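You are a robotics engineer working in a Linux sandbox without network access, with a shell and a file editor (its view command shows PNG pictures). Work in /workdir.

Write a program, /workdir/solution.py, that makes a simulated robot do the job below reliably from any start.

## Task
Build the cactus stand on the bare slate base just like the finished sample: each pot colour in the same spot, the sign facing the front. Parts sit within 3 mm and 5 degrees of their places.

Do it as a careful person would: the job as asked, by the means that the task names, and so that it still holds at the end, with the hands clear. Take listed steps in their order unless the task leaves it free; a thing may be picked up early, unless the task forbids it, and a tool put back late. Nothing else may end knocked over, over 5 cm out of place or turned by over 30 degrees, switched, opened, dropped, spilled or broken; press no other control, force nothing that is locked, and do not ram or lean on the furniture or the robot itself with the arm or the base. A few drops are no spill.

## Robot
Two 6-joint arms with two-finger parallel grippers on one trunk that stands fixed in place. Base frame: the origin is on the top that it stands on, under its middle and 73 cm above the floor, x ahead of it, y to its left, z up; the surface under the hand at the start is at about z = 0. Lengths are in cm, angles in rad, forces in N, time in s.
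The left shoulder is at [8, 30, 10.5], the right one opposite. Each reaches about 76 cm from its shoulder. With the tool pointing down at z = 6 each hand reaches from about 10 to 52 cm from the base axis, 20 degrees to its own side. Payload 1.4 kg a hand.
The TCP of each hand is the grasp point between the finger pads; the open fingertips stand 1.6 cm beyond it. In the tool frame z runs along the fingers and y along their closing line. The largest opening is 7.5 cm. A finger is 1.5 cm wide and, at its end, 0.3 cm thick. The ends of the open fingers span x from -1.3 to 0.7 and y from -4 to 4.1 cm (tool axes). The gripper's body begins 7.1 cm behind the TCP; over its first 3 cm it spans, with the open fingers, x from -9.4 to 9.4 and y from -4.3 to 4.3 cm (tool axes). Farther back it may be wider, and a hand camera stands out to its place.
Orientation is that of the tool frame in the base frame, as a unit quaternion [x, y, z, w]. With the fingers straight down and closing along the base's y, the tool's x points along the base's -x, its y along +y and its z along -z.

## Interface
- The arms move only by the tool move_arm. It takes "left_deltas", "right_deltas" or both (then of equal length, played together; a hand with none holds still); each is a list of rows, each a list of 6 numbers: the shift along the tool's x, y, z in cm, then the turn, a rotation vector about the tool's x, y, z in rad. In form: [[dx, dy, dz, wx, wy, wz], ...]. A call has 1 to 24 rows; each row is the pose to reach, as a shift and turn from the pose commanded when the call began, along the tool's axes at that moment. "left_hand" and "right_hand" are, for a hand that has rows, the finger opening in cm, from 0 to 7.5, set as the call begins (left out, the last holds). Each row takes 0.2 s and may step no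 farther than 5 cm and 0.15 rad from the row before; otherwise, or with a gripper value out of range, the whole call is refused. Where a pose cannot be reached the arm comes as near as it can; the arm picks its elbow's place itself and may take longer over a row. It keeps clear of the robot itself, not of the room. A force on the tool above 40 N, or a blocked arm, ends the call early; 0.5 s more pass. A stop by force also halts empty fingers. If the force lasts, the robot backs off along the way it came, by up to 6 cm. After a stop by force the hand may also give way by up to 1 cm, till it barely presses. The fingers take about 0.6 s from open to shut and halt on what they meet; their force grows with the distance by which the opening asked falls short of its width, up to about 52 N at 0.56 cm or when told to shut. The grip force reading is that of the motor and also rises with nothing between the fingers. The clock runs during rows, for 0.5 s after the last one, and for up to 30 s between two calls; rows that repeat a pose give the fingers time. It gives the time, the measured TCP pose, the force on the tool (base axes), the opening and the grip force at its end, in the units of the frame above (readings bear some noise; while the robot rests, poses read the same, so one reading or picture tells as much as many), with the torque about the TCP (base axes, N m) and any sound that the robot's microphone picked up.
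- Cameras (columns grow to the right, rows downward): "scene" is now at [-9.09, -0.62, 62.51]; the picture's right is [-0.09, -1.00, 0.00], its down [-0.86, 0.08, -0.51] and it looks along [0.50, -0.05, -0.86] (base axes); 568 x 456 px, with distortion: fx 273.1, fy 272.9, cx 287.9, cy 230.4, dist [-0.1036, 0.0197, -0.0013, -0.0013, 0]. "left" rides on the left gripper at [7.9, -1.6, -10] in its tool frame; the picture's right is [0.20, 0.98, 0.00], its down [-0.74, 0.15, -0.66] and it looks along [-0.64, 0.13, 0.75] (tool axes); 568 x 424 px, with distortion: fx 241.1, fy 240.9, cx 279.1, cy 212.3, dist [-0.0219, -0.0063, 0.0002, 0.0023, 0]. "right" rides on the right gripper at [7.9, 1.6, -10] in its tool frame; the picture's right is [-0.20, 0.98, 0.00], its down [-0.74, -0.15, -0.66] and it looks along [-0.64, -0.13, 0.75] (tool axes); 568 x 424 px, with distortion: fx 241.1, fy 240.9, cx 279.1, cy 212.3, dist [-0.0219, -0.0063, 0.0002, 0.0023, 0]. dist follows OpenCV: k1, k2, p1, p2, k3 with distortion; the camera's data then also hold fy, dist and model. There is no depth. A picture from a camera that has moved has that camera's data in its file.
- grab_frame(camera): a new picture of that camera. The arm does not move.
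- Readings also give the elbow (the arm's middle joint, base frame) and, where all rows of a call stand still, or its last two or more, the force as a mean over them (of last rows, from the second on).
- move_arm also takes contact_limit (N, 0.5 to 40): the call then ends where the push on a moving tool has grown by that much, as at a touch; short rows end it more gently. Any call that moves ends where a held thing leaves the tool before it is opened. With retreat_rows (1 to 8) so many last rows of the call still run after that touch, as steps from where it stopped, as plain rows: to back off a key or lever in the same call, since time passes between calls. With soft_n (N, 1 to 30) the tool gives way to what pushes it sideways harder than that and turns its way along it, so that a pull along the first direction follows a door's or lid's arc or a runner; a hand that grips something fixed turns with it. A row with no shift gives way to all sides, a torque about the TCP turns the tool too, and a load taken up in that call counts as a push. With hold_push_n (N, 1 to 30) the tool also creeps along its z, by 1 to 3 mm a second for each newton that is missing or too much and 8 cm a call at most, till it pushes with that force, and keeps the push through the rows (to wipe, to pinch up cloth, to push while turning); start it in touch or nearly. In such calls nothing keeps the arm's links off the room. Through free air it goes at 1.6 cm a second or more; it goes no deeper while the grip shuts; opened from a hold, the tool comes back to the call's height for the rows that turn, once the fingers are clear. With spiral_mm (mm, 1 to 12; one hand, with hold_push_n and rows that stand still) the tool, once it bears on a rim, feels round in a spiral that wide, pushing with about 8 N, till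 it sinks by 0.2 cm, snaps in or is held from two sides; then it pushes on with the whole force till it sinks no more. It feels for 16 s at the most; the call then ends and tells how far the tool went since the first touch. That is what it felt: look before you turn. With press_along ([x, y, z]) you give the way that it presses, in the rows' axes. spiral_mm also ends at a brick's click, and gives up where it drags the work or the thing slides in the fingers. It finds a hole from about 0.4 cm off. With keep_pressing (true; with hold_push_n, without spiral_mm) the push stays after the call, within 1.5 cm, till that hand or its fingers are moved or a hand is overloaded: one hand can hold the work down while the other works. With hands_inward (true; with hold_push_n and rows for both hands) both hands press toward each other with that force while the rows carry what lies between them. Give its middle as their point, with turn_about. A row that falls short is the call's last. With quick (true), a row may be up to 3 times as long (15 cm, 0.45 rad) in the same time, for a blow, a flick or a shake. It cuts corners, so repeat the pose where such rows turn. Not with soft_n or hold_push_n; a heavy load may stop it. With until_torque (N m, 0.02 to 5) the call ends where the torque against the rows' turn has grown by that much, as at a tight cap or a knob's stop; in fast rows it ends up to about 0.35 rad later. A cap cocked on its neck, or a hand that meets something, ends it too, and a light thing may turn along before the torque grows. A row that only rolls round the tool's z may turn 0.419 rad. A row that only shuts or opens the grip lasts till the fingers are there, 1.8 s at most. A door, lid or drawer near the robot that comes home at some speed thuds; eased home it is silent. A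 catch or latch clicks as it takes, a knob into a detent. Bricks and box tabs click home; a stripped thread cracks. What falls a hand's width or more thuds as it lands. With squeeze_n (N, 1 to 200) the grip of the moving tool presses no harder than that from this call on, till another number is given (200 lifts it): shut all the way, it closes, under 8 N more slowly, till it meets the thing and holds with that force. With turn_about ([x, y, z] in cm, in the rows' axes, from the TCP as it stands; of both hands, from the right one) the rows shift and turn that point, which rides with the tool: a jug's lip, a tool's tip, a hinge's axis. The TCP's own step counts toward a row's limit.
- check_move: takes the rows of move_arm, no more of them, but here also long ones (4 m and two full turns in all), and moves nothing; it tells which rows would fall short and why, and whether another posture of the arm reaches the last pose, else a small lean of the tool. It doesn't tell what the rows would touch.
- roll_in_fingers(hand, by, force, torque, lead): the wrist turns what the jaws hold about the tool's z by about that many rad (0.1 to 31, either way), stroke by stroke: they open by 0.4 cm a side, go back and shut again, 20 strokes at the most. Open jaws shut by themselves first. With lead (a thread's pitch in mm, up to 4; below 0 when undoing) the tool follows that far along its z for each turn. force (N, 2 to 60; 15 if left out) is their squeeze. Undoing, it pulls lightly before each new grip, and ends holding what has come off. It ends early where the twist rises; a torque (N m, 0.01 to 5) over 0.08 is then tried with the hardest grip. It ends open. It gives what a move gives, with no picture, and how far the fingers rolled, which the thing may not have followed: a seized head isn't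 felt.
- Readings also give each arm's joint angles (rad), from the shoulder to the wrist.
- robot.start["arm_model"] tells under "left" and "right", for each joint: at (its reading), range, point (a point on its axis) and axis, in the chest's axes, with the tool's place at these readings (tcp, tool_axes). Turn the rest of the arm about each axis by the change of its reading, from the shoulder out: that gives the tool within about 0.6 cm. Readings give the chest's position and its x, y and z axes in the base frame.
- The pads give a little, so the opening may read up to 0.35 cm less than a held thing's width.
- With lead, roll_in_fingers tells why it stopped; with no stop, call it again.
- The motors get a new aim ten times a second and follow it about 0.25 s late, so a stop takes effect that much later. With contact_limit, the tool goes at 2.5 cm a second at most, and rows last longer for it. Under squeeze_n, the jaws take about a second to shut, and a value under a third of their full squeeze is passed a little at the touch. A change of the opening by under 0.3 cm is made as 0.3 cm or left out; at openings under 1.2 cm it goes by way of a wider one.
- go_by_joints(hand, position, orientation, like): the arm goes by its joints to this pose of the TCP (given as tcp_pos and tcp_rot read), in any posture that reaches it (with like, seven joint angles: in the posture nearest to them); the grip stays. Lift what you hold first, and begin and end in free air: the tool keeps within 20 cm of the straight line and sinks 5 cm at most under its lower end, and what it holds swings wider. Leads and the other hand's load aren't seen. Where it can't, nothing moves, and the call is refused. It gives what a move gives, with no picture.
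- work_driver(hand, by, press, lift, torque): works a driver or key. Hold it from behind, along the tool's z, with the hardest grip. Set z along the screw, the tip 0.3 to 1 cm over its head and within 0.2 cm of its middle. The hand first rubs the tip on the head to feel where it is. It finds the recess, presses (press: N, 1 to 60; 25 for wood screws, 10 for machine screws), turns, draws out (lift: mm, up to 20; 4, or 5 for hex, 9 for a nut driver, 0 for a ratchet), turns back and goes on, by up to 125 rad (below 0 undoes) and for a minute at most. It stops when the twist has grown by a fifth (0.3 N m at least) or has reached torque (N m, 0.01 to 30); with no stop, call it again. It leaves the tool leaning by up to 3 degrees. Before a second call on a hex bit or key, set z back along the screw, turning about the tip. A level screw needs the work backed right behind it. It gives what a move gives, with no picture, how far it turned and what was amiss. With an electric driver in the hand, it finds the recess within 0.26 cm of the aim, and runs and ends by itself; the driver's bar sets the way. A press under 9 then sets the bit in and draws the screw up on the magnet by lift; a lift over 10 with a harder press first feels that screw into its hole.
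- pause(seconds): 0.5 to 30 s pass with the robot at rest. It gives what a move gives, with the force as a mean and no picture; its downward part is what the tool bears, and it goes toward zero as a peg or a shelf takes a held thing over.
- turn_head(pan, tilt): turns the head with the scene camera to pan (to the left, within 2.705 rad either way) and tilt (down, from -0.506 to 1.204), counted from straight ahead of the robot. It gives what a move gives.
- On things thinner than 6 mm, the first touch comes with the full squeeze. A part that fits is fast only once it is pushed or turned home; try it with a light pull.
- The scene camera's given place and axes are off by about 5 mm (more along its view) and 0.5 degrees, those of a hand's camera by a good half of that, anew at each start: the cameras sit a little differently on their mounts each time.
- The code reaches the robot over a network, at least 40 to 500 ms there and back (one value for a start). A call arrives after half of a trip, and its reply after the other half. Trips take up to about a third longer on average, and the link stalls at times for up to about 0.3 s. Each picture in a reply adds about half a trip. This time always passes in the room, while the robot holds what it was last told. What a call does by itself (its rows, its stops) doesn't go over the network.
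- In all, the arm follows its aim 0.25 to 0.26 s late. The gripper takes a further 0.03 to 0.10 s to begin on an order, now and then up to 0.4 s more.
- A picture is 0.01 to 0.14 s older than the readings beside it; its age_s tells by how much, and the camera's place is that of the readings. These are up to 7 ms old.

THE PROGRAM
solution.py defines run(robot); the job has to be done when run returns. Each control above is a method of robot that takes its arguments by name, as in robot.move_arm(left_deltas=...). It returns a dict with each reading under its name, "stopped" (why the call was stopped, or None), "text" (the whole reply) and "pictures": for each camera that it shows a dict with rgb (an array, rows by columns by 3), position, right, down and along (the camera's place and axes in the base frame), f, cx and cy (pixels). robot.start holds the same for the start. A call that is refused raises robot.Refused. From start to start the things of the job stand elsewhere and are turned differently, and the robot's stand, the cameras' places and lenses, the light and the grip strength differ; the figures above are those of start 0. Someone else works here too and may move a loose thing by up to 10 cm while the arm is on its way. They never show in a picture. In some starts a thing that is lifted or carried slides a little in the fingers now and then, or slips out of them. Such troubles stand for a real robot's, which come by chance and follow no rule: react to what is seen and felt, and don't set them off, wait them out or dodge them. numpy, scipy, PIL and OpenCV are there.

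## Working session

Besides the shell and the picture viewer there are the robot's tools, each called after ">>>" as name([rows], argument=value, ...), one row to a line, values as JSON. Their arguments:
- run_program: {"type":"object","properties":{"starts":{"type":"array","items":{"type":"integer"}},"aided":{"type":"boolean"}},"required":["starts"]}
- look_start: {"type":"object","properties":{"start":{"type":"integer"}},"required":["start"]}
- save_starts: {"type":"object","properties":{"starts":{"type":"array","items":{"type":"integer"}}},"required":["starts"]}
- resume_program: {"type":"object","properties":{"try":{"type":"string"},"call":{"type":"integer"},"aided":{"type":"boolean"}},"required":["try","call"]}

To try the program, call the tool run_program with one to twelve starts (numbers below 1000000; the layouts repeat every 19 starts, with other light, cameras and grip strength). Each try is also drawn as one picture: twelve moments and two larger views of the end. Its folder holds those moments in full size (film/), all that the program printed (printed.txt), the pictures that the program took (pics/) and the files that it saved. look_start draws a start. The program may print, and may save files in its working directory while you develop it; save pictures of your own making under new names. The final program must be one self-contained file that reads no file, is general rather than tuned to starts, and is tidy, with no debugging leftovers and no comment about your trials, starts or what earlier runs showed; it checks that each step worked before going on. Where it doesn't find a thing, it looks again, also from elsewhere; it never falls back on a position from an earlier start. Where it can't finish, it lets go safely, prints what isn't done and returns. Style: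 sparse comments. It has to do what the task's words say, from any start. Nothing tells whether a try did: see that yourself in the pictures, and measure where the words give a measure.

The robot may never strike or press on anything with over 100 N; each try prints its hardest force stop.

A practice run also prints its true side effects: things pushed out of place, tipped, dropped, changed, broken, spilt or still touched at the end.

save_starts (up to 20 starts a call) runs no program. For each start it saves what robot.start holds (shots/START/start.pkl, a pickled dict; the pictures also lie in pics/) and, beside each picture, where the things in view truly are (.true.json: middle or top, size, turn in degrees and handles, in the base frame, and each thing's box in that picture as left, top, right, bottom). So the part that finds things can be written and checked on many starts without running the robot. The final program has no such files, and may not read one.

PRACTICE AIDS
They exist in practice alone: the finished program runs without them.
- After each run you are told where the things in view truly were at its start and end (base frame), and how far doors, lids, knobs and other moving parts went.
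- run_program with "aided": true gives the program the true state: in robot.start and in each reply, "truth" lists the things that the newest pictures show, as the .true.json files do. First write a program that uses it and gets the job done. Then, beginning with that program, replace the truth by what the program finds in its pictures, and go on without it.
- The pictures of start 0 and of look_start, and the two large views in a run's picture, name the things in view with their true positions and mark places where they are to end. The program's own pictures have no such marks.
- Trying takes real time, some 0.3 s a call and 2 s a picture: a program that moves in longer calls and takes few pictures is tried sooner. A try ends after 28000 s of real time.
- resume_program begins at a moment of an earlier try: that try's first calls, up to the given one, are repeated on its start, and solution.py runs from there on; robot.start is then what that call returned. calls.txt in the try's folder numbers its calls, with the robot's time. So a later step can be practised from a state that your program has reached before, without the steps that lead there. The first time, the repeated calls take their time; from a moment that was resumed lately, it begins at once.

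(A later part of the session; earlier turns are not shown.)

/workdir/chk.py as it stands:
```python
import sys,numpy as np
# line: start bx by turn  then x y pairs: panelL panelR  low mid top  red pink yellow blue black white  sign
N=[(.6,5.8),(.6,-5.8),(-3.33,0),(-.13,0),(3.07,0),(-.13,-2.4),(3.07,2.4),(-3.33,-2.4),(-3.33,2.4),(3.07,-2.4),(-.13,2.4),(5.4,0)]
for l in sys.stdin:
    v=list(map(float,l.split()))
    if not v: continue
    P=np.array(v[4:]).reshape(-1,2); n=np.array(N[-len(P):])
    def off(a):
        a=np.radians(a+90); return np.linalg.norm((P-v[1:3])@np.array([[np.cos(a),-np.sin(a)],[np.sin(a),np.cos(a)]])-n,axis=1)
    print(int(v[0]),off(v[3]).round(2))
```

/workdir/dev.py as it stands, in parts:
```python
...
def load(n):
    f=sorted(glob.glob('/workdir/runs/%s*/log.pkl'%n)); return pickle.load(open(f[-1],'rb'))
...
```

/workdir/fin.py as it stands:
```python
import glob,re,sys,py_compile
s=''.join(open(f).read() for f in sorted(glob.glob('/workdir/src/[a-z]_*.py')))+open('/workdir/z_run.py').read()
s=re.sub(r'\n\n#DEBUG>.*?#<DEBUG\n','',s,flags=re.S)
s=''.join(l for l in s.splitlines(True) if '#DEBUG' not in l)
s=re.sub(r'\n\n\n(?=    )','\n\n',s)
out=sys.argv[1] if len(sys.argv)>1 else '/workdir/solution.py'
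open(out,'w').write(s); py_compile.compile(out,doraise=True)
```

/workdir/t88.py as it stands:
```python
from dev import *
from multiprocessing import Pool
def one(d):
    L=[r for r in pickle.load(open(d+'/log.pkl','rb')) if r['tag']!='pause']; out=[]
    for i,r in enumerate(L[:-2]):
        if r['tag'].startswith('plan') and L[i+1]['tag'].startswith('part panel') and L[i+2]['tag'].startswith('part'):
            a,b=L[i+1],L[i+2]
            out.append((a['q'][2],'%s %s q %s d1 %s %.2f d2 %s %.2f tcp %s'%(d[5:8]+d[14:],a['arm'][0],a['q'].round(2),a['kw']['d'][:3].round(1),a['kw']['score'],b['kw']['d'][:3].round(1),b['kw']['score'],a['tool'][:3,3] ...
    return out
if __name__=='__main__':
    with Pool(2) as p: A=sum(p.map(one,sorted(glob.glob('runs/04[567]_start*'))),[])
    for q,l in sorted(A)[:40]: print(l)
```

>>> run_program(starts=[248,249,250,251,252,253,265,275])

```text
start 248: the program ran to its end; ended at 1007 s after 716 calls; force stops 0; side effects: none; picture: runs/051_start248/film.png
truly, at the start (base frame, cm): bare slate base middle [27.7, -10.4, 0.8], turned -101.0 degrees; stepped side panel middle [44.8, 9.5, 7.2], turned -90.0 degrees; stepped side panel middle [44.8, 4.5, 7.2], turned -90.0 degrees; plant shelf board middle [12.4, 6.2, 0.4], turned 10.0 degrees; plant shelf board middle [24.4, 11.6, 0.4], turned -76.0 degrees; plant shelf board middle [31.7, 10.4, 0.4], turned -97.0 degrees; red-potted cactus middle [20.8, -22.6, 1.5], turned 57.0 degrees; pink-potted cactus middle [16.3, -24.0, 2.3], turned -92.0 degrees; yellow-potted cactus middle [32.7, -24.0, 1.7], turned -102.0 degrees; blue-potted cactus middle [20.7, -31.4, 1.5], turned -52.0 degrees; black-potted cactus middle [41.2, -21.0, 2.3], turned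 -38.0 degrees; white-potted cactus middle [40.2, -31.6, 2.0], turned 68.0 degrees; little shop sign middle [41.5, -7.5, 1.7], turned -90.0 degrees; white eaves frame middle [42.3, 25.5, 0.4], turned -90.0 degrees; gold finial middle [41.6, 35.5, 1.3], turned 90.0 degrees; glazed roof middle [27.3, 26.0, 3.2], turned -90.0 degrees
truly, at the end (base frame, cm): bare slate base middle [27.7, -10.4, 0.8], turned -101.0 degrees; stepped side panel middle [29.4, -4.8, 7.5], turned -101.0 degrees; stepped side panel middle [27.2, -16.2, 7.5], turned -101.0 degrees; plant shelf board middle [30.7, -10.9, 8.8], turned -100.0 degrees; plant shelf board middle [27.5, -10.4, 6.4], turned -100.0 degrees; plant shelf board middle [24.4, -9.8, 4.0], turned -100.0 degrees; red-potted cactus middle [27.1, -12.8, 7.8], turned 49.0 degrees; pink-potted cactus middle [31.1, -8.5, 11.0], turned -49.0 degrees; yellow-potted cactus middle [24.0, -12.2, 5.6], turned -125.0 degrees; blue-potted cactus middle [24.8, -7.5, 5.4], turned -119.0 degrees; black-potted cactus middle [30.3, -13.3, 11.0], turned -63.0 degrees; white-potted cactus middle [27.9, -8.0, 8.3], turned 61.0 degrees; little shop sign middle [33.0, -11.4, 13.6], turned -101.0 degrees; green cactus kit middle [24.3, -43.0, 0.9], turned -88.0 degrees; orange crate kit middle [32.3, -43.0, 0.9], turned -88.0 degrees; brick plinth middle [29.5, 42.0, 1.0], turned -90.0 degrees
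truly, parts that move: brown mailer left lid wing turns from 90 (shut) to 0 (open) degrees: 0 at the start, 0 to 0 on the way, 0 at the end; brown mailer left inner wall turns from 90 (shut) to 0 (open) degrees: 0 at the start, 0 to 0 on the way, 0 at the end
The stand is built.
wall 1544 cpu 199 {'go_by_joints': (2, 2), 'check_move': (185, 181), 'move_arm': (329, 803), 'turn_head': (3, 3), 'grab_frame': (191, 287), 'pause': (6, 28)}

start 249: the program ran to its end; ended at 1057 s after 728 calls; force stops 0; side effects: none; picture: runs/051_start249/film.png
truly, at the start (base frame, cm): bare slate base middle [31.4, -9.5, 0.8], turned -96.0 degrees; stepped side panel middle [44.8, 9.5, 7.2], turned -90.0 degrees; stepped side panel middle [44.8, 4.5, 7.2], turned -90.0 degrees; plant shelf board middle [13.7, -12.2, 0.4], turned 118.0 degrees; plant shelf board middle [19.2, 8.7, 0.4], turned 24.0 degrees; plant shelf board middle [35.2, 8.5, 0.4], turned 81.0 degrees; red-potted cactus middle [23.0, -21.3, 1.5], turned 26.0 degrees; pink-potted cactus middle [15.7, -27.6, 2.3], turned -71.0 degrees; yellow-potted cactus middle [26.9, -25.3, 1.7], turned -81.0 degrees; blue-potted cactus middle [27.0, -30.3, 1.5], turned -64.0 degrees; black-potted cactus middle [39.5, -23.8, 2.3], turned 99.0 degrees; white-potted cactus middle [45.7, -24.3, 2.0], turned 165.0 degrees; little shop sign middle [41.5, -7.5, 1.7], turned -90.0 degrees; white eaves frame middle [42.3, 25.5, 0.4], turned -90.0 degrees; gold finial middle [41.6, 35.5, 1.3], turned 90.0 degrees; glazed roof middle [27.3, 26.0, 3.2], turned -90.0 degrees
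truly, at the end (base frame, cm): bare slate base middle [26.3, -9.2, 0.8], turned -96.0 degrees; stepped side panel middle [27.5, -3.5, 7.5], turned -96.0 degrees; stepped side panel middle [26.2, -15.0, 7.5], turned -96.0 degrees; plant shelf board middle [29.3, -9.5, 8.8], turned 83.0 degrees; plant shelf board middle [26.1, -9.2, 6.4], turned 83.0 degrees; plant shelf board middle [23.0, -8.8, 4.0], turned 83.0 degrees; red-potted cactus middle [25.8, -11.6, 7.8], turned 23.0 degrees; pink-potted cactus middle [29.6, -7.1, 11.0], turned -74.0 degrees; yellow-potted cactus middle [22.7, -11.2, 5.6], turned -82.0 degrees; blue-potted cactus middle [23.2, -6.5, 5.4], turned -50.0 degrees; black-potted cactus middle [29.1, -12.0, 11.0], turned 82.0 degrees; white-potted cactus middle [26.4, -6.8, 8.3], turned 151.0 degrees; little shop sign middle [31.6, -9.8, 13.6], turned -97.0 degrees; green cactus kit middle [24.3, -43.0, 0.9], turned -88.0 degrees; brick plinth middle [29.5, 42.0, 1.0], turned -90.0 degrees; orange crate kit middle [32.3, -43.0, 0.9], turned -88.0 degrees
truly, parts that move: brown mailer left lid wing turns from 90 (shut) to 0 (open) degrees: 0 at the start, 0 to 0 on the way, 0 at the end
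Trying again: the left hand's camera doesn't find the base where it was
The stand is built.
wall 1649 cpu 209 {'go_by_joints': (2, 2), 'check_move': (192, 205), 'move_arm': (335, 856), 'turn_head': (4, 4), 'grab_frame': (193, 315), 'pause': (2, 9)}

start 250: the program ran to its end; ended at 893 s after 683 calls; force stops 0; side effects: none; picture: runs/051_start250/film.png
truly, at the start (base frame, cm): bare slate base middle [29.0, -9.6, 0.8], turned -100.0 degrees; stepped side panel middle [44.8, 9.5, 7.2], turned -90.0 degrees; stepped side panel middle [44.8, 4.5, 7.2], turned -90.0 degrees; plant shelf board middle [8.9, 9.6, 0.4], turned -85.0 degrees; plant shelf board middle [14.0, -14.9, 0.4], turned 121.0 degrees; plant shelf board middle [29.5, 4.9, 0.4], turned 25.0 degrees; red-potted cactus middle [24.4, -22.3, 1.5], turned -85.0 degrees; pink-potted cactus middle [15.7, -25.9, 2.3], turned -175.0 degrees; yellow-potted cactus middle [32.5, -21.3, 1.7], turned -99.0 degrees; blue-potted cactus middle [25.7, -32.1, 1.5], turned -42.0 degrees; black-potted cactus middle [37.5, -23.9, 2.3], turned -40.0 degrees; white-potted cactus middle [23.4, -27.8, 2.0], turned -159.0 degrees; little shop sign middle [41.5, -7.5, 1.7], turned -90.0 degrees; white eaves frame middle [42.3, 25.5, 0.4], turned -90.0 degrees; gold finial middle [41.6, 35.5, 1.3], turned 90.0 degrees; glazed roof middle [27.3, 26.0, 3.2], turned -90.0 degrees
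truly, at the end (base frame, cm): bare slate base middle [29.1, -9.6, 0.8], turned -100.0 degrees; stepped side panel middle [30.7, -4.0, 7.5], turned -100.0 degrees; stepped side panel middle [28.6, -15.4, 7.5], turned -100.0 degrees; plant shelf board middle [32.1, -10.1, 8.8], turned -100.0 degrees; plant shelf board middle [25.8, -9.0, 4.0], turned 80.0 degrees; plant shelf board middle [28.9, -9.5, 6.4], turned 80.0 degrees; red-potted cactus middle [28.6, -11.9, 7.8], turned -92.0 degrees; pink-potted cactus middle [32.5, -7.8, 11.0], turned 170.0 degrees; yellow-potted cactus middle [25.3, -11.4, 5.6], turned -175.0 degrees; blue-potted cactus middle [26.3, -6.6, 5.4], turned -22.0 degrees; black-potted cactus middle [31.7, -12.5, 11.0], turned -61.0 degrees; white-potted cactus middle [29.3, -7.2, 8.3], turned -141.0 degrees; little shop sign middle [34.3, -10.5, 13.6], turned -100.0 degrees; brick plinth middle [29.5, 42.0, 1.0], turned -90.0 degrees; green cactus kit middle [24.3, -43.0, 0.9], turned -88.0 degrees; orange crate kit middle [32.3, -43.0, 0.9], turned -88.0 degrees
truly, parts that move: brown mailer left lid wing turns from 90 (shut) to 0 (open) degrees: 0 at the start, 0 to 0 on the way, 0 at the end
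The stand is built.
wall 1450 cpu 188 {'go_by_joints': (2, 1), 'check_move': (179, 170), 'move_arm': (309, 749), 'turn_head': (3, 3), 'grab_frame': (185, 276), 'pause': (5, 16)}

start 251: the program ran to its end; ended at 940 s after 713 calls; force stops 0; side effects: none; picture: runs/051_start251/film.png
truly, at the start (base frame, cm): bare slate base middle [28.7, -5.8, 0.8], turned -101.0 degrees; stepped side panel middle [44.8, 14.5, 7.2], turned -90.0 degrees; stepped side panel middle [44.8, 9.5, 7.2], turned -90.0 degrees; plant shelf board middle [15.7, -2.6, 0.4], turned 83.0 degrees; plant shelf board middle [28.4, 16.8, 0.4], turned -101.0 degrees; plant shelf board middle [35.5, 12.1, 0.4], turned -94.0 degrees; red-potted cactus middle [33.7, -19.3, 1.5], turned -86.0 degrees; pink-potted cactus middle [18.4, -21.1, 2.3], turned 81.0 degrees; yellow-potted cactus middle [17.8, -15.5, 1.7], turned -66.0 degrees; blue-potted cactus middle [27.4, -26.9, 1.5], turned -85.0 degrees; black-potted cactus middle [39.4, -13.9, 2.3], turned -38.0 degrees; white-potted cactus middle [46.8, -15.1, 2.0], turned -51.0 degrees; little shop sign middle [41.5, -2.5, 1.7], turned -90.0 degrees; white eaves frame middle [42.3, 30.5, 0.4], turned -90.0 degrees; finished sample stand middle [47.4, -30.9, 7.5], turned -95.0 degrees; gold finial middle [41.6, 40.5, 1.3], turned 90.0 degrees
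truly, at the end (base frame, cm): bare slate base middle [28.7, -5.8, 0.8], turned -101.0 degrees; stepped side panel middle [30.4, -0.2, 7.5], turned -101.0 degrees; stepped side panel middle [28.3, -11.6, 7.5], turned -101.0 degrees; plant shelf board middle [31.7, -6.4, 8.8], turned 80.0 degrees; plant shelf board middle [25.4, -5.2, 4.0], turned -100.0 degrees; plant shelf board middle [28.6, -5.8, 6.4], turned -100.0 degrees; red-potted cactus middle [28.2, -8.1, 7.8], turned -118.0 degrees; pink-potted cactus middle [32.1, -4.0, 11.0], turned 73.0 degrees; yellow-potted cactus middle [25.0, -7.6, 5.6], turned -99.0 degrees; blue-potted cactus middle [25.9, -2.9, 5.4], turned -85.0 degrees; black-potted cactus middle [31.3, -8.7, 11.0], turned -105.0 degrees; white-potted cactus middle [28.9, -3.4, 8.3], turned -83.0 degrees; little shop sign middle [34.0, -6.8, 13.6], turned -100.0 degrees; brick plinth middle [29.5, 47.0, 1.0], turned -90.0 degrees; brown mailer left lid wing middle [28.3, -55.5, 0.2], turned to 0.0 degrees (shut 90.0, open 0.0); brown mailer left back ear middle [19.5, -54.5, 0.2], turned to 0.0 degrees (shut 90.0, open 0.0)
truly, parts that move: brown mailer left lid wing turns from 90 (shut) to 0 (open) degrees: 0 at the start, 0 to 0 on the way, 0 at the end; brown mailer left back ear turns from 90 (shut) to 0 (open) degrees: 0 at the start, 0 to 0 on the way, 0 at the end; brown mailer left inner wall turns from 90 (shut) to 0 (open) degrees: 0 at the start, 0 to 0 on the way, 0 at the end
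The stand is built.
wall 1429 cpu 169 {'go_by_joints': (2, 1), 'check_move': (177, 160), 'move_arm': (344, 777), 'turn_head': (3, 3), 'grab_frame': (185, 278), 'pause': (2, 7)}

start 252: the program ran to its end; ended at 988 s after 769 calls; force stops 0; side effects: none; picture: runs/051_start252/film.png
truly, at the start (base frame, cm): bare slate base middle [29.6, -11.2, 0.8], turned -90.0 degrees; stepped side panel middle [44.8, 9.5, 7.2], turned -90.0 degrees; stepped side panel middle [44.8, 4.5, 7.2], turned -90.0 degrees; plant shelf board middle [9.1, -7.2, 0.4], turned -81.0 degrees; plant shelf board middle [24.2, 5.8, 0.4], turned -73.0 degrees; plant shelf board middle [33.9, 5.7, 0.4], turned -104.0 degrees; red-potted cactus middle [18.2, -17.7, 1.5], turned -25.0 degrees; pink-potted cactus middle [13.0, -20.6, 2.3], turned -91.0 degrees; yellow-potted cactus middle [30.5, -22.2, 1.7], turned -7.0 degrees; blue-potted cactus middle [22.7, -30.4, 1.5], turned -25.0 degrees; black-potted cactus middle [36.2, -22.0, 2.3], turned -61.0 degrees; white-potted cactus middle [35.3, -28.1, 2.0], turned -46.0 degrees; little shop sign middle [41.5, -7.5, 1.7], turned -90.0 degrees; white eaves frame middle [42.3, 25.5, 0.4], turned -90.0 degrees; gold finial middle [41.6, 35.5, 1.3], turned 90.0 degrees; finished sample stand middle [48.0, -27.3, 7.5], turned -106.0 degrees
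truly, at the end (base frame, cm): bare slate base middle [29.6, -11.2, 0.8], turned -90.0 degrees; stepped side panel middle [30.2, -5.4, 7.5], turned -90.0 degrees; stepped side panel middle [30.2, -17.0, 7.5], turned -90.0 degrees; plant shelf board middle [26.2, -11.2, 4.0], turned -90.0 degrees; plant shelf board middle [32.6, -11.2, 8.8], turned -90.0 degrees; plant shelf board middle [29.4, -11.2, 6.4], turned -90.0 degrees; red-potted cactus middle [29.5, -13.6, 7.8], turned -37.0 degrees; pink-potted cactus middle [32.6, -8.8, 11.0], turned 54.0 degrees; yellow-potted cactus middle [26.2, -13.6, 5.6], turned -63.0 degrees; blue-potted cactus middle [26.2, -8.8, 5.4], turned 18.0 degrees; black-potted cactus middle [32.6, -13.5, 11.0], turned -155.0 degrees; white-potted cactus middle [29.4, -8.8, 8.3], turned -51.0 degrees; little shop sign middle [35.0, -11.2, 13.6], turned -90.0 degrees; green cactus kit middle [24.3, -43.0, 0.9], turned -88.0 degrees; orange crate kit middle [32.3, -43.0, 0.9], turned -88.0 degrees; brick plinth middle [29.5, 42.0, 1.0], turned -90.0 degrees
truly, parts that move: brown mailer left lid wing turns from 90 (shut) to 0 (open) degrees: 0 at the start, 0 to 0 on the way, 0 at the end; brown mailer left inner wall turns from 90 (shut) to 0 (open) degrees: 0 at the start, 0 to 0 on the way, 0 at the end; brown mailer left wall top turns from 90 (shut) to 0 (open) degrees: 0 at the start, 0 to 0 on the way, 0 at the end
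The stand is built.
wall 1568 cpu 211 {'go_by_joints': (2, 1), 'check_move': (188, 167), 'move_arm': (371, 841), 'turn_head': (3, 3), 'grab_frame': (203, 282), 'pause': (2, 8)}

start 253: the program ran to its end; ended at 1013 s after 723 calls; force stops 0; side effects: none; picture: runs/051_start253/film.png
truly, at the start (base frame, cm): bare slate base middle [31.0, -8.4, 0.8], turned -99.0 degrees; stepped side panel middle [44.8, 9.5, 7.2], turned -90.0 degrees; stepped side panel middle [44.8, 4.5, 7.2], turned -90.0 degrees; plant shelf board middle [10.2, 7.8, 0.4], turned -8.0 degrees; plant shelf board middle [13.6, -8.8, 0.4], turned 74.0 degrees; plant shelf board middle [44.0, 14.5, 0.4], turned -175.0 degrees; red-potted cactus middle [24.6, -23.5, 1.5], turned -107.0 degrees; pink-potted cactus middle [20.6, -14.9, 2.3], turned -171.0 degrees; yellow-potted cactus middle [29.7, -25.5, 1.7], turned -73.0 degrees; blue-potted cactus middle [17.0, -20.4, 1.5], turned -39.0 degrees; black-potted cactus middle [34.9, -23.7, 2.3], turned -44.0 degrees; white-potted cactus middle [28.3, -33.4, 2.0], turned -27.0 degrees; little shop sign middle [41.5, -7.5, 1.7], turned -90.0 degrees; white eaves frame middle [42.3, 25.5, 0.4], turned -90.0 degrees; finished sample stand middle [45.7, -34.4, 7.5], turned -102.0 degrees; gold finial middle [41.6, 35.5, 1.3], turned 90.0 degrees
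truly, at the end (base frame, cm): bare slate base middle [31.1, -8.4, 0.8], turned -99.0 degrees; stepped side panel middle [32.6, -2.8, 7.5], turned -99.0 degrees; stepped side panel middle [30.7, -14.2, 7.5], turned -99.0 degrees; plant shelf board middle [30.9, -8.4, 6.4], turned 81.0 degrees; plant shelf board middle [34.1, -8.9, 8.8], turned 81.0 degrees; plant shelf board middle [27.8, -7.8, 4.0], turned 81.0 degrees; red-potted cactus middle [30.5, -10.8, 7.8], turned -113.0 degrees; pink-potted cactus middle [34.4, -6.5, 11.0], turned 155.0 degrees; yellow-potted cactus middle [27.4, -10.2, 5.6], turned -93.0 degrees; blue-potted cactus middle [28.1, -5.4, 5.4], turned 20.0 degrees; black-potted cactus middle [33.6, -11.3, 11.0], turned -65.0 degrees; white-potted cactus middle [31.3, -6.0, 8.3], turned -16.0 degrees; little shop sign middle [36.4, -9.3, 13.6], turned -99.0 degrees; green cactus kit middle [24.3, -43.0, 0.9], turned -88.0 degrees; brick plinth middle [29.5, 42.0, 1.0], turned -90.0 degrees; orange crate kit middle [32.3, -43.0, 0.9], turned -88.0 degrees
truly, parts that move: brown mailer left lid wing turns from 90 (shut) to 0 (open) degrees: 0 at the start, 0 to 0 on the way, 0 at the end; brown mailer left inner wall turns from 90 (shut) to 0 (open) degrees: 0 at the start, 0 to 0 on the way, 0 at the end
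The stand is built.
wall 1597 cpu 189 {'go_by_joints': (2, 2), 'check_move': (186, 188), 'move_arm': (338, 864), 'turn_head': (3, 3), 'grab_frame': (191, 299), 'pause': (3, 11)}

start 265: the program ran to its end; ended at 944 s after 723 calls; force stops 0; side effects: none; picture: runs/051_start265/film.png
truly, at the start (base frame, cm): bare slate base middle [30.3, -8.9, 0.8], turned -88.0 degrees; stepped side panel middle [44.8, 9.5, 7.2], turned -90.0 degrees; stepped side panel middle [44.8, 4.5, 7.2], turned -90.0 degrees; plant shelf board middle [20.3, 12.1, 0.4], turned 40.0 degrees; plant shelf board middle [12.5, -2.0, 0.4], turned -123.0 degrees; plant shelf board middle [32.5, 8.1, 0.4], turned -98.0 degrees; red-potted cactus middle [22.9, -27.6, 1.5], turned -56.0 degrees; pink-potted cactus middle [13.8, -19.9, 2.3], turned -94.0 degrees; yellow-potted cactus middle [23.3, -23.0, 1.7], turned -146.0 degrees; blue-potted cactus middle [22.8, -31.9, 1.5], turned -94.0 degrees; black-potted cactus middle [20.4, -16.9, 2.3], turned 47.0 degrees; white-potted cactus middle [33.5, -29.7, 2.0], turned -49.0 degrees; little shop sign middle [41.5, -7.5, 1.7], turned -90.0 degrees; white eaves frame middle [42.3, 25.5, 0.4], turned -90.0 degrees; finished sample stand middle [46.1, -25.6, 7.5], turned -83.0 degrees; gold finial middle [41.6, 35.5, 1.3], turned 90.0 degrees
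truly, at the end (base frame, cm): bare slate base middle [30.3, -8.9, 0.8], turned -88.0 degrees; stepped side panel middle [30.7, -3.0, 7.5], turned -88.0 degrees; stepped side panel middle [31.1, -14.6, 7.5], turned -88.0 degrees; plant shelf board middle [30.1, -8.9, 6.4], turned 92.0 degrees; plant shelf board middle [33.3, -8.8, 8.8], turned -88.0 degrees; plant shelf board middle [26.9, -9.0, 4.0], turned -88.0 degrees; red-potted cactus middle [30.2, -11.3, 7.8], turned -113.0 degrees; pink-potted cactus middle [33.2, -6.4, 11.0], turned -73.0 degrees; yellow-potted cactus middle [27.0, -11.4, 5.6], turned -135.0 degrees; blue-potted cactus middle [26.8, -6.6, 5.4], turned -55.0 degrees; black-potted cactus middle [33.4, -11.1, 11.0], turned 27.0 degrees; white-potted cactus middle [30.0, -6.5, 8.3], turned -48.0 degrees; little shop sign middle [35.7, -8.7, 13.6], turned -88.0 degrees; brick plinth middle [29.5, 42.0, 1.0], turned -90.0 degrees; green cactus kit middle [24.3, -43.0, 0.9], turned -88.0 degrees; orange crate kit middle [32.3, -43.0, 0.9], turned -88.0 degrees
truly, parts that move: brown mailer left lid wing turns from 90 (shut) to 0 (open) degrees: 0 at the start, 0 to 0 on the way, 0 at the end
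The stand is built.
wall 1528 cpu 168 {'go_by_joints': (2, 2), 'check_move': (179, 168), 'move_arm': (345, 851), 'turn_head': (3, 3), 'grab_frame': (192, 282), 'pause': (2, 8)}

start 275: the program ran to its end; ended at 890 s after 720 calls; force stops 0; side effects: none; picture: runs/051_start275/film.png
truly, at the start (base frame, cm): bare slate base middle [29.5, -7.9, 0.8], turned -81.0 degrees; stepped side panel middle [44.8, 9.5, 7.2], turned -90.0 degrees; stepped side panel middle [44.8, 4.5, 7.2], turned -90.0 degrees; plant shelf board middle [13.4, 10.2, 0.4], turned -111.0 degrees; plant shelf board middle [24.0, 11.1, 0.4], turned -63.0 degrees; plant shelf board middle [13.9, -14.9, 0.4], turned 146.0 degrees; red-potted cactus middle [20.0, -23.1, 1.5], turned 122.0 degrees; pink-potted cactus middle [19.5, -31.6, 2.3], turned -64.0 degrees; yellow-potted cactus middle [27.0, -19.3, 1.7], turned -56.0 degrees; blue-potted cactus middle [36.9, -27.8, 1.5], turned -81.0 degrees; black-potted cactus middle [35.9, -23.6, 2.3], turned -62.0 degrees; white-potted cactus middle [27.5, -34.5, 2.0], turned -29.0 degrees; little shop sign middle [41.5, -7.5, 1.7], turned -90.0 degrees; white eaves frame middle [42.3, 25.5, 0.4], turned -90.0 degrees; gold finial middle [41.6, 35.5, 1.3], turned 90.0 degrees; finished sample stand middle [49.2, -32.7, 7.5], turned -71.0 degrees
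truly, at the end (base frame, cm): bare slate base middle [29.5, -7.9, 0.8], turned -81.0 degrees; stepped side panel middle [29.2, -2.1, 7.5], turned -81.0 degrees; stepped side panel middle [31.0, -13.5, 7.5], turned -81.0 degrees; plant shelf board middle [26.2, -8.4, 4.0], turned -81.0 degrees; plant shelf board middle [32.5, -7.4, 8.8], turned -81.0 degrees; plant shelf board middle [29.4, -7.9, 6.4], turned 99.0 degrees; red-potted cactus middle [29.7, -10.3, 7.8], turned 136.0 degrees; pink-potted cactus middle [32.1, -5.1, 11.0], turned 36.0 degrees; yellow-potted cactus middle [26.5, -10.8, 5.6], turned -74.0 degrees; blue-potted cactus middle [25.8, -6.1, 5.4], turned -73.0 degrees; black-potted cactus middle [32.9, -9.8, 11.0], turned -67.0 degrees; white-potted cactus middle [28.9, -5.6, 8.3], turned 13.0 degrees; little shop sign middle [34.8, -7.1, 13.6], turned -81.0 degrees; green cactus kit middle [24.3, -43.0, 0.9], turned -88.0 degrees; orange crate kit middle [32.3, -43.0, 0.9], turned -88.0 degrees; brick plinth middle [29.5, 42.0, 1.0], turned -90.0 degrees
truly, parts that move: brown mailer left lid wing turns from 90 (shut) to 0 (open) degrees: 0 at the start, 0 to 0 on the way, 0 at the end; brown mailer left inner wall turns from 90 (shut) to 0 (open) degrees: 0 at the start, 0 to 0 on the way, 0 at the end
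The stand is built.
wall 1453 cpu 178 {'go_by_joints': (2, 1), 'check_move': (177, 155), 'move_arm': (342, 783), 'turn_head': (3, 2), 'grab_frame': (196, 285)}
```

```bash
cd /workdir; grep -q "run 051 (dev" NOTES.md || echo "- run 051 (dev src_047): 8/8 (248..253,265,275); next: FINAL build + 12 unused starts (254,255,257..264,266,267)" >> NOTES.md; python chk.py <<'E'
248 27.7 -10.4 -101 27.1 -12.8 31.1 -8.5 24.0 -12.2 24.8 -7.5 30.3 -13.3 27.9 -8.0 33.0 -11.4
249 26.3 -9.2 -96 25.8 -11.6 29.6 -7.1 22.7 -11.2 23.2 -6.5 29.1 -12.0 26.4 -6.8 31.6 -9.8
250 29.1 -9.6 -100 28.6 -11.9 32.5 -7.8 25.3 -11.4 26.3 -6.6 31.7 -12.5 29.3 -7.2 34.3 -10.5
251 28.7 -5.8 -101 28.2 -8.1 32.1 -4.0 25.0 -7.6 25.9 -2.9 31.3 -8.7 28.9 -3.4 34.0 -6.8
252 29.6 -11.2 -90 29.5 -13.6 32.6 -8.8 26.2 -13.6 26.2 -8.8 32.6 -13.5 29.4 -8.8 35.0 -11.2
253 31.1 -8.4 -99 30.5 -10.8 34.4 -6.5 27.4 -10.2 28.1 -5.4 33.6 -11.3 31.3 -6.0 36.4 -9.3
265 30.3 -8.9 -88 30.2 -11.3 33.2 -6.4 27.0 -11.4 26.8 -6.6 33.4 -11.1 30.0 -6.5 35.7 -8.7
275 29.5 -7.9 -81 29.7 -10.3 32.1 -5.1 26.5 -10.8 25.8 -6.1 32.9 -9.8 28.9 -5.6 34.8 -7.1
E
python near.py 051 | cut -c1-200; head -14 runs/051_start249/log.txt | cut -c1-200
python - <<'E'
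from dev import *
L=pickle.load(open('runs/051_start249/log.pkl','rb'))
for i,r in enumerate(L[:12]):
    if r['arm']: print(i,r['tag'],r['arm'],'tcp',r['tool'][:3,3].round(1),'force',r['force'])
E
sed -i 's/runs\/04\[567\]_start/runs\/051_start/' t88.py; python t88.py | head -9; diff -r src src_047 && echo same
```

```text
248 [0.07 0.15 0.08 0.13 0.06 0.13 0.03]
249 [0.12 0.03 0.05 0.05 0.09 0.02 0.08]
250 [0.06 0.05 0.1  0.09 0.01 0.09 0.12]
251 [0.09 0.08 0.08 0.09 0.06 0.13 0.03]
252 [0.03 0.07 0.07 0.07 0.12 0.07 0.  ]
253 [0.11 0.11 0.06 0.14 0.16 0.05 0.06]
265 [0.05 0.08 0.06 0.09 0.11 0.09 0.01]
275 [0.05 0.08 0.09 0.06 0.01 0.11 0.06]
051_start248 cal 16/16 stand min 0.60 (0<.6) sample [0.95] surveys 1 unseen [('panel12', 0.52)]
051_start249 cal 19/23 stand min 0.71 (0<.6) sample [0.9] surveys 2
051_start250 cal 16/16 stand min 0.71 (0<.6) sample [0.96] surveys 1
051_start251 cal 16/16 stand min 0.71 (0<.6) sample [0.99] surveys 1
051_start252 cal 16/16 stand min 0.69 (0<.6) sample [0.96] surveys 1
051_start253 cal 16/16 stand min 0.75 (0<.6) sample [0.96] surveys 1
051_start265 cal 16/16 stand min 0.70 (0<.6) sample [0.97] surveys 1
051_start275 cal 16/16 stand min 0.71 (0<.6) sample [0.98] surveys 1
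0 survey  things=[('panels', 45.0, 7.5, -1), ('rack', 45.0, 7.5, -1), ('holder', 41.5, -7.0, -1), ('sign', 41.5, -7.0, -1), ('base', 31.8, -8.9, -6), ('sample', 56.8, -26.5, -9), ('board 1', 19.8, 9.0
1 calibrate l score=1.
2 calibrate l score=1.
3 calibrate l score=0.98
4 calibrate l score=0.18
5 calibrate l score=0.24
6 calibrate l score=0.27
7 calibrate l score=0.23
8 TROUBLE the left hand's camera doesn't find the base where it was 
9 survey  things=[('panels', 45.0, 7.5, -1), ('rack', 45.0, 7.5, -1), ('holder', 41.5, -7.0, -1), ('sign', 41.5, -7.0, -1), ('sample', 56.8, -26.5, -9), ('base', 26.7, -8.6, -6), ('board 1', 19.8, 9.0
10 calibrate l score=0.99
11 calibrate l score=1.
12 calibrate l score=0.99
13 calibrate l score=1.
1 calibrate left tcp [28.7 -0.2 11.2] force [ 5.1 -2.1  0.7]
2 calibrate left tcp [25.4 -3.1 11. ] force [ 1.3 -0.7  2.6]
3 calibrate left tcp [22.9 -3.   8.7] force [0.  0.7 2.3]
4 calibrate left tcp [33.8 -5.6  8.4] force [ 4.2 -4.   1.9]
5 calibrate left tcp [29.9 -4.4 14. ] force [ 4.9 -8.2  3.8]
6 calibrate left tcp [31.3  3.   8.6] force [ 2.7 -3.1  0.7]
7 calibrate left tcp [26.5 -1.1 10.9] force [1.  0.3 2.6]
10 calibrate left tcp [24.8  0.7 11.1] force [ 3.3 -2.6  1.5]
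11 calibrate left tcp [21.2 -1.7 10.9] force [-0.4  0.6  2.6]
051250 r q [0.79 0.89 0.56 1.37 1.88 0.72] d1 [ 0.3 -0.1  0.1] 0.73 d2 [ 0.  -0.   0.2] 0.78 tcp [44.  4. 12.]
051248 r q [0.8  0.84 0.66 1.32 1.88 0.73] d1 [0.5 0.3 0.2] 0.79 d2 [-0.1 -0.1  0.2] 0.81 tcp [43.  5. 12.]
051249 r q [0.79 0.83 0.67 1.3  1.86 0.7 ] d1 [0.3 0.1 0. ] 0.81 d2 [-0.1 -0.1  0.1] 0.81 tcp [43.  5. 12.]
051253 r q [0.8  0.81 0.68 1.28 1.88 0.82] d1 [ 0.5 -0.3  0.2] 0.79 d2 [-0.1  0.3  0. ] 0.77 tcp [43.  5. 12.]
051252 r q [0.82 0.79 0.72 1.24 1.88 0.71] d1 [ 0.5 -0.1  0.1] 0.74 d2 [-0.1  0.1  0.1] 0.79 tcp [44.  5. 12.]
051265 r q [0.82 0.78 0.76 1.22 1.92 0.8 ] d1 [ 0.5 -0.3  0.1] 0.75 d2 [-0.1  0.2  0. ] 0.80 tcp [43.  4. 12.]
051275 r q [0.81 0.76 0.76 1.21 1.87 0.8 ] d1 [ 0.5 -0.1  0.1] 0.78 d2 [-0.2  0.1 -0. ] 0.82 tcp [44.  5. 13.]
051252 l q [0.52 0.53 1.12 1.21 1.76 0.42] d1 [ 0.1 -0.1  0. ] 0.83 d2 [-0.1 -0.   0. ] 0.85 tcp [44. 10. 13.]
051251 l q [0.52 0.51 1.15 1.2  1.77 0.53] d1 [-0.  -0.   0.2] 0.79 d2 [-0.1 -0.   0.1] 0.79 tcp [43. 10. 13.]
same
```

View /workdir/runs/051_start249/film.png

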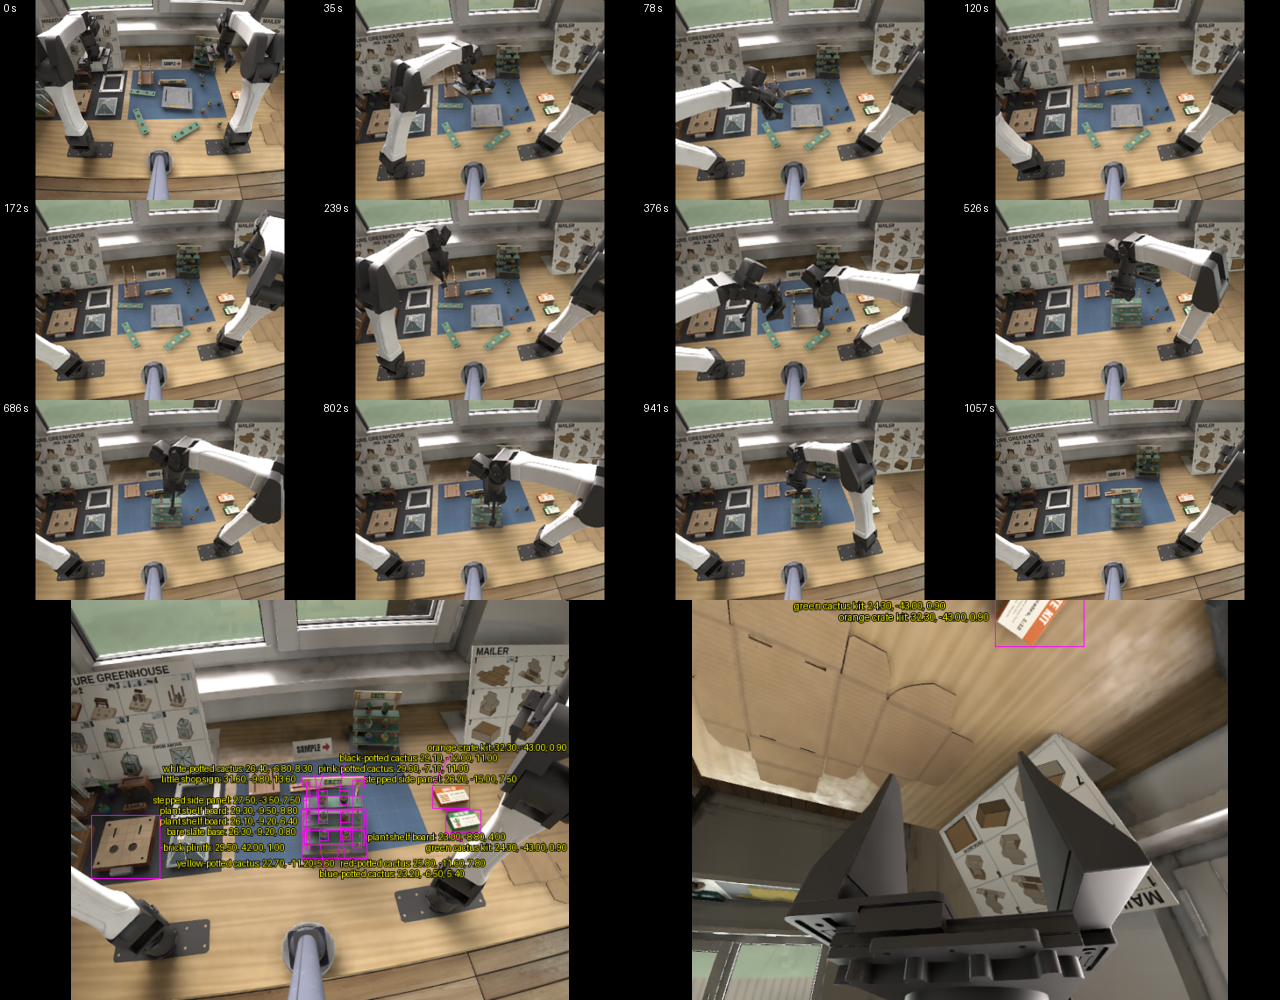

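```bash
cd /workdir && python fin.py tmp/final.py && python lint.py; awk 'length>120' tmp/final.py | wc -l; python fin.py && cmp solution.py tmp/final.py && cp solution.py final_047.py; wc -l solution.py; grep -nE "DEBUG|note\(|snapshot|pickle|open\(|truth|\.true" solution.py; head -24 solution.py; tail -16 solution.py; for s in 254 255 257 258 259 260 261 262 263 264 266 267; do ls -d runs/*_start$s 2>/dev/null; done
```

```text
attrs never read []
unused local points {'eye'}
2187 lines
0
2186 solution.py
import collections
import contextlib
import copy
import functools
import itertools

import cv2
import numpy as np
from scipy import ndimage
from scipy.optimize import linear_sum_assignment
from scipy.spatial import ConvexHull, Delaunay
from scipy.spatial.distance import cdist, pdist
from scipy.spatial.transform import Rotation

EX, EY, EZ = np.eye(3)
DEG = np.pi / 180


# ---------------------------------------------------------------- geometry

def unit(v):
    v = np.asarray(v, float)
    return v / (np.linalg.norm(v, axis=-1, keepdims=True) + 1e-12)

            with contextlib.suppress(Trouble, self.robot.Refused):
                if arm.load and KINDS[arm.load.shape].fills(arm.width):
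                    self.put_back(arm)
                self.park(arm)
        missing = [describe(place) for place in PLACES if place not in self.built]
        print(f"Not done: {', '.join(missing)}." if missing else "The stand is built.")


def run(robot):
    job = Job(robot)
    try:
        job.prepare()
        job.build()
    except (Trouble, robot.Refused, np.linalg.LinAlgError) as trouble:
        print(f"Giving up: {trouble}")
    job.finish()
```

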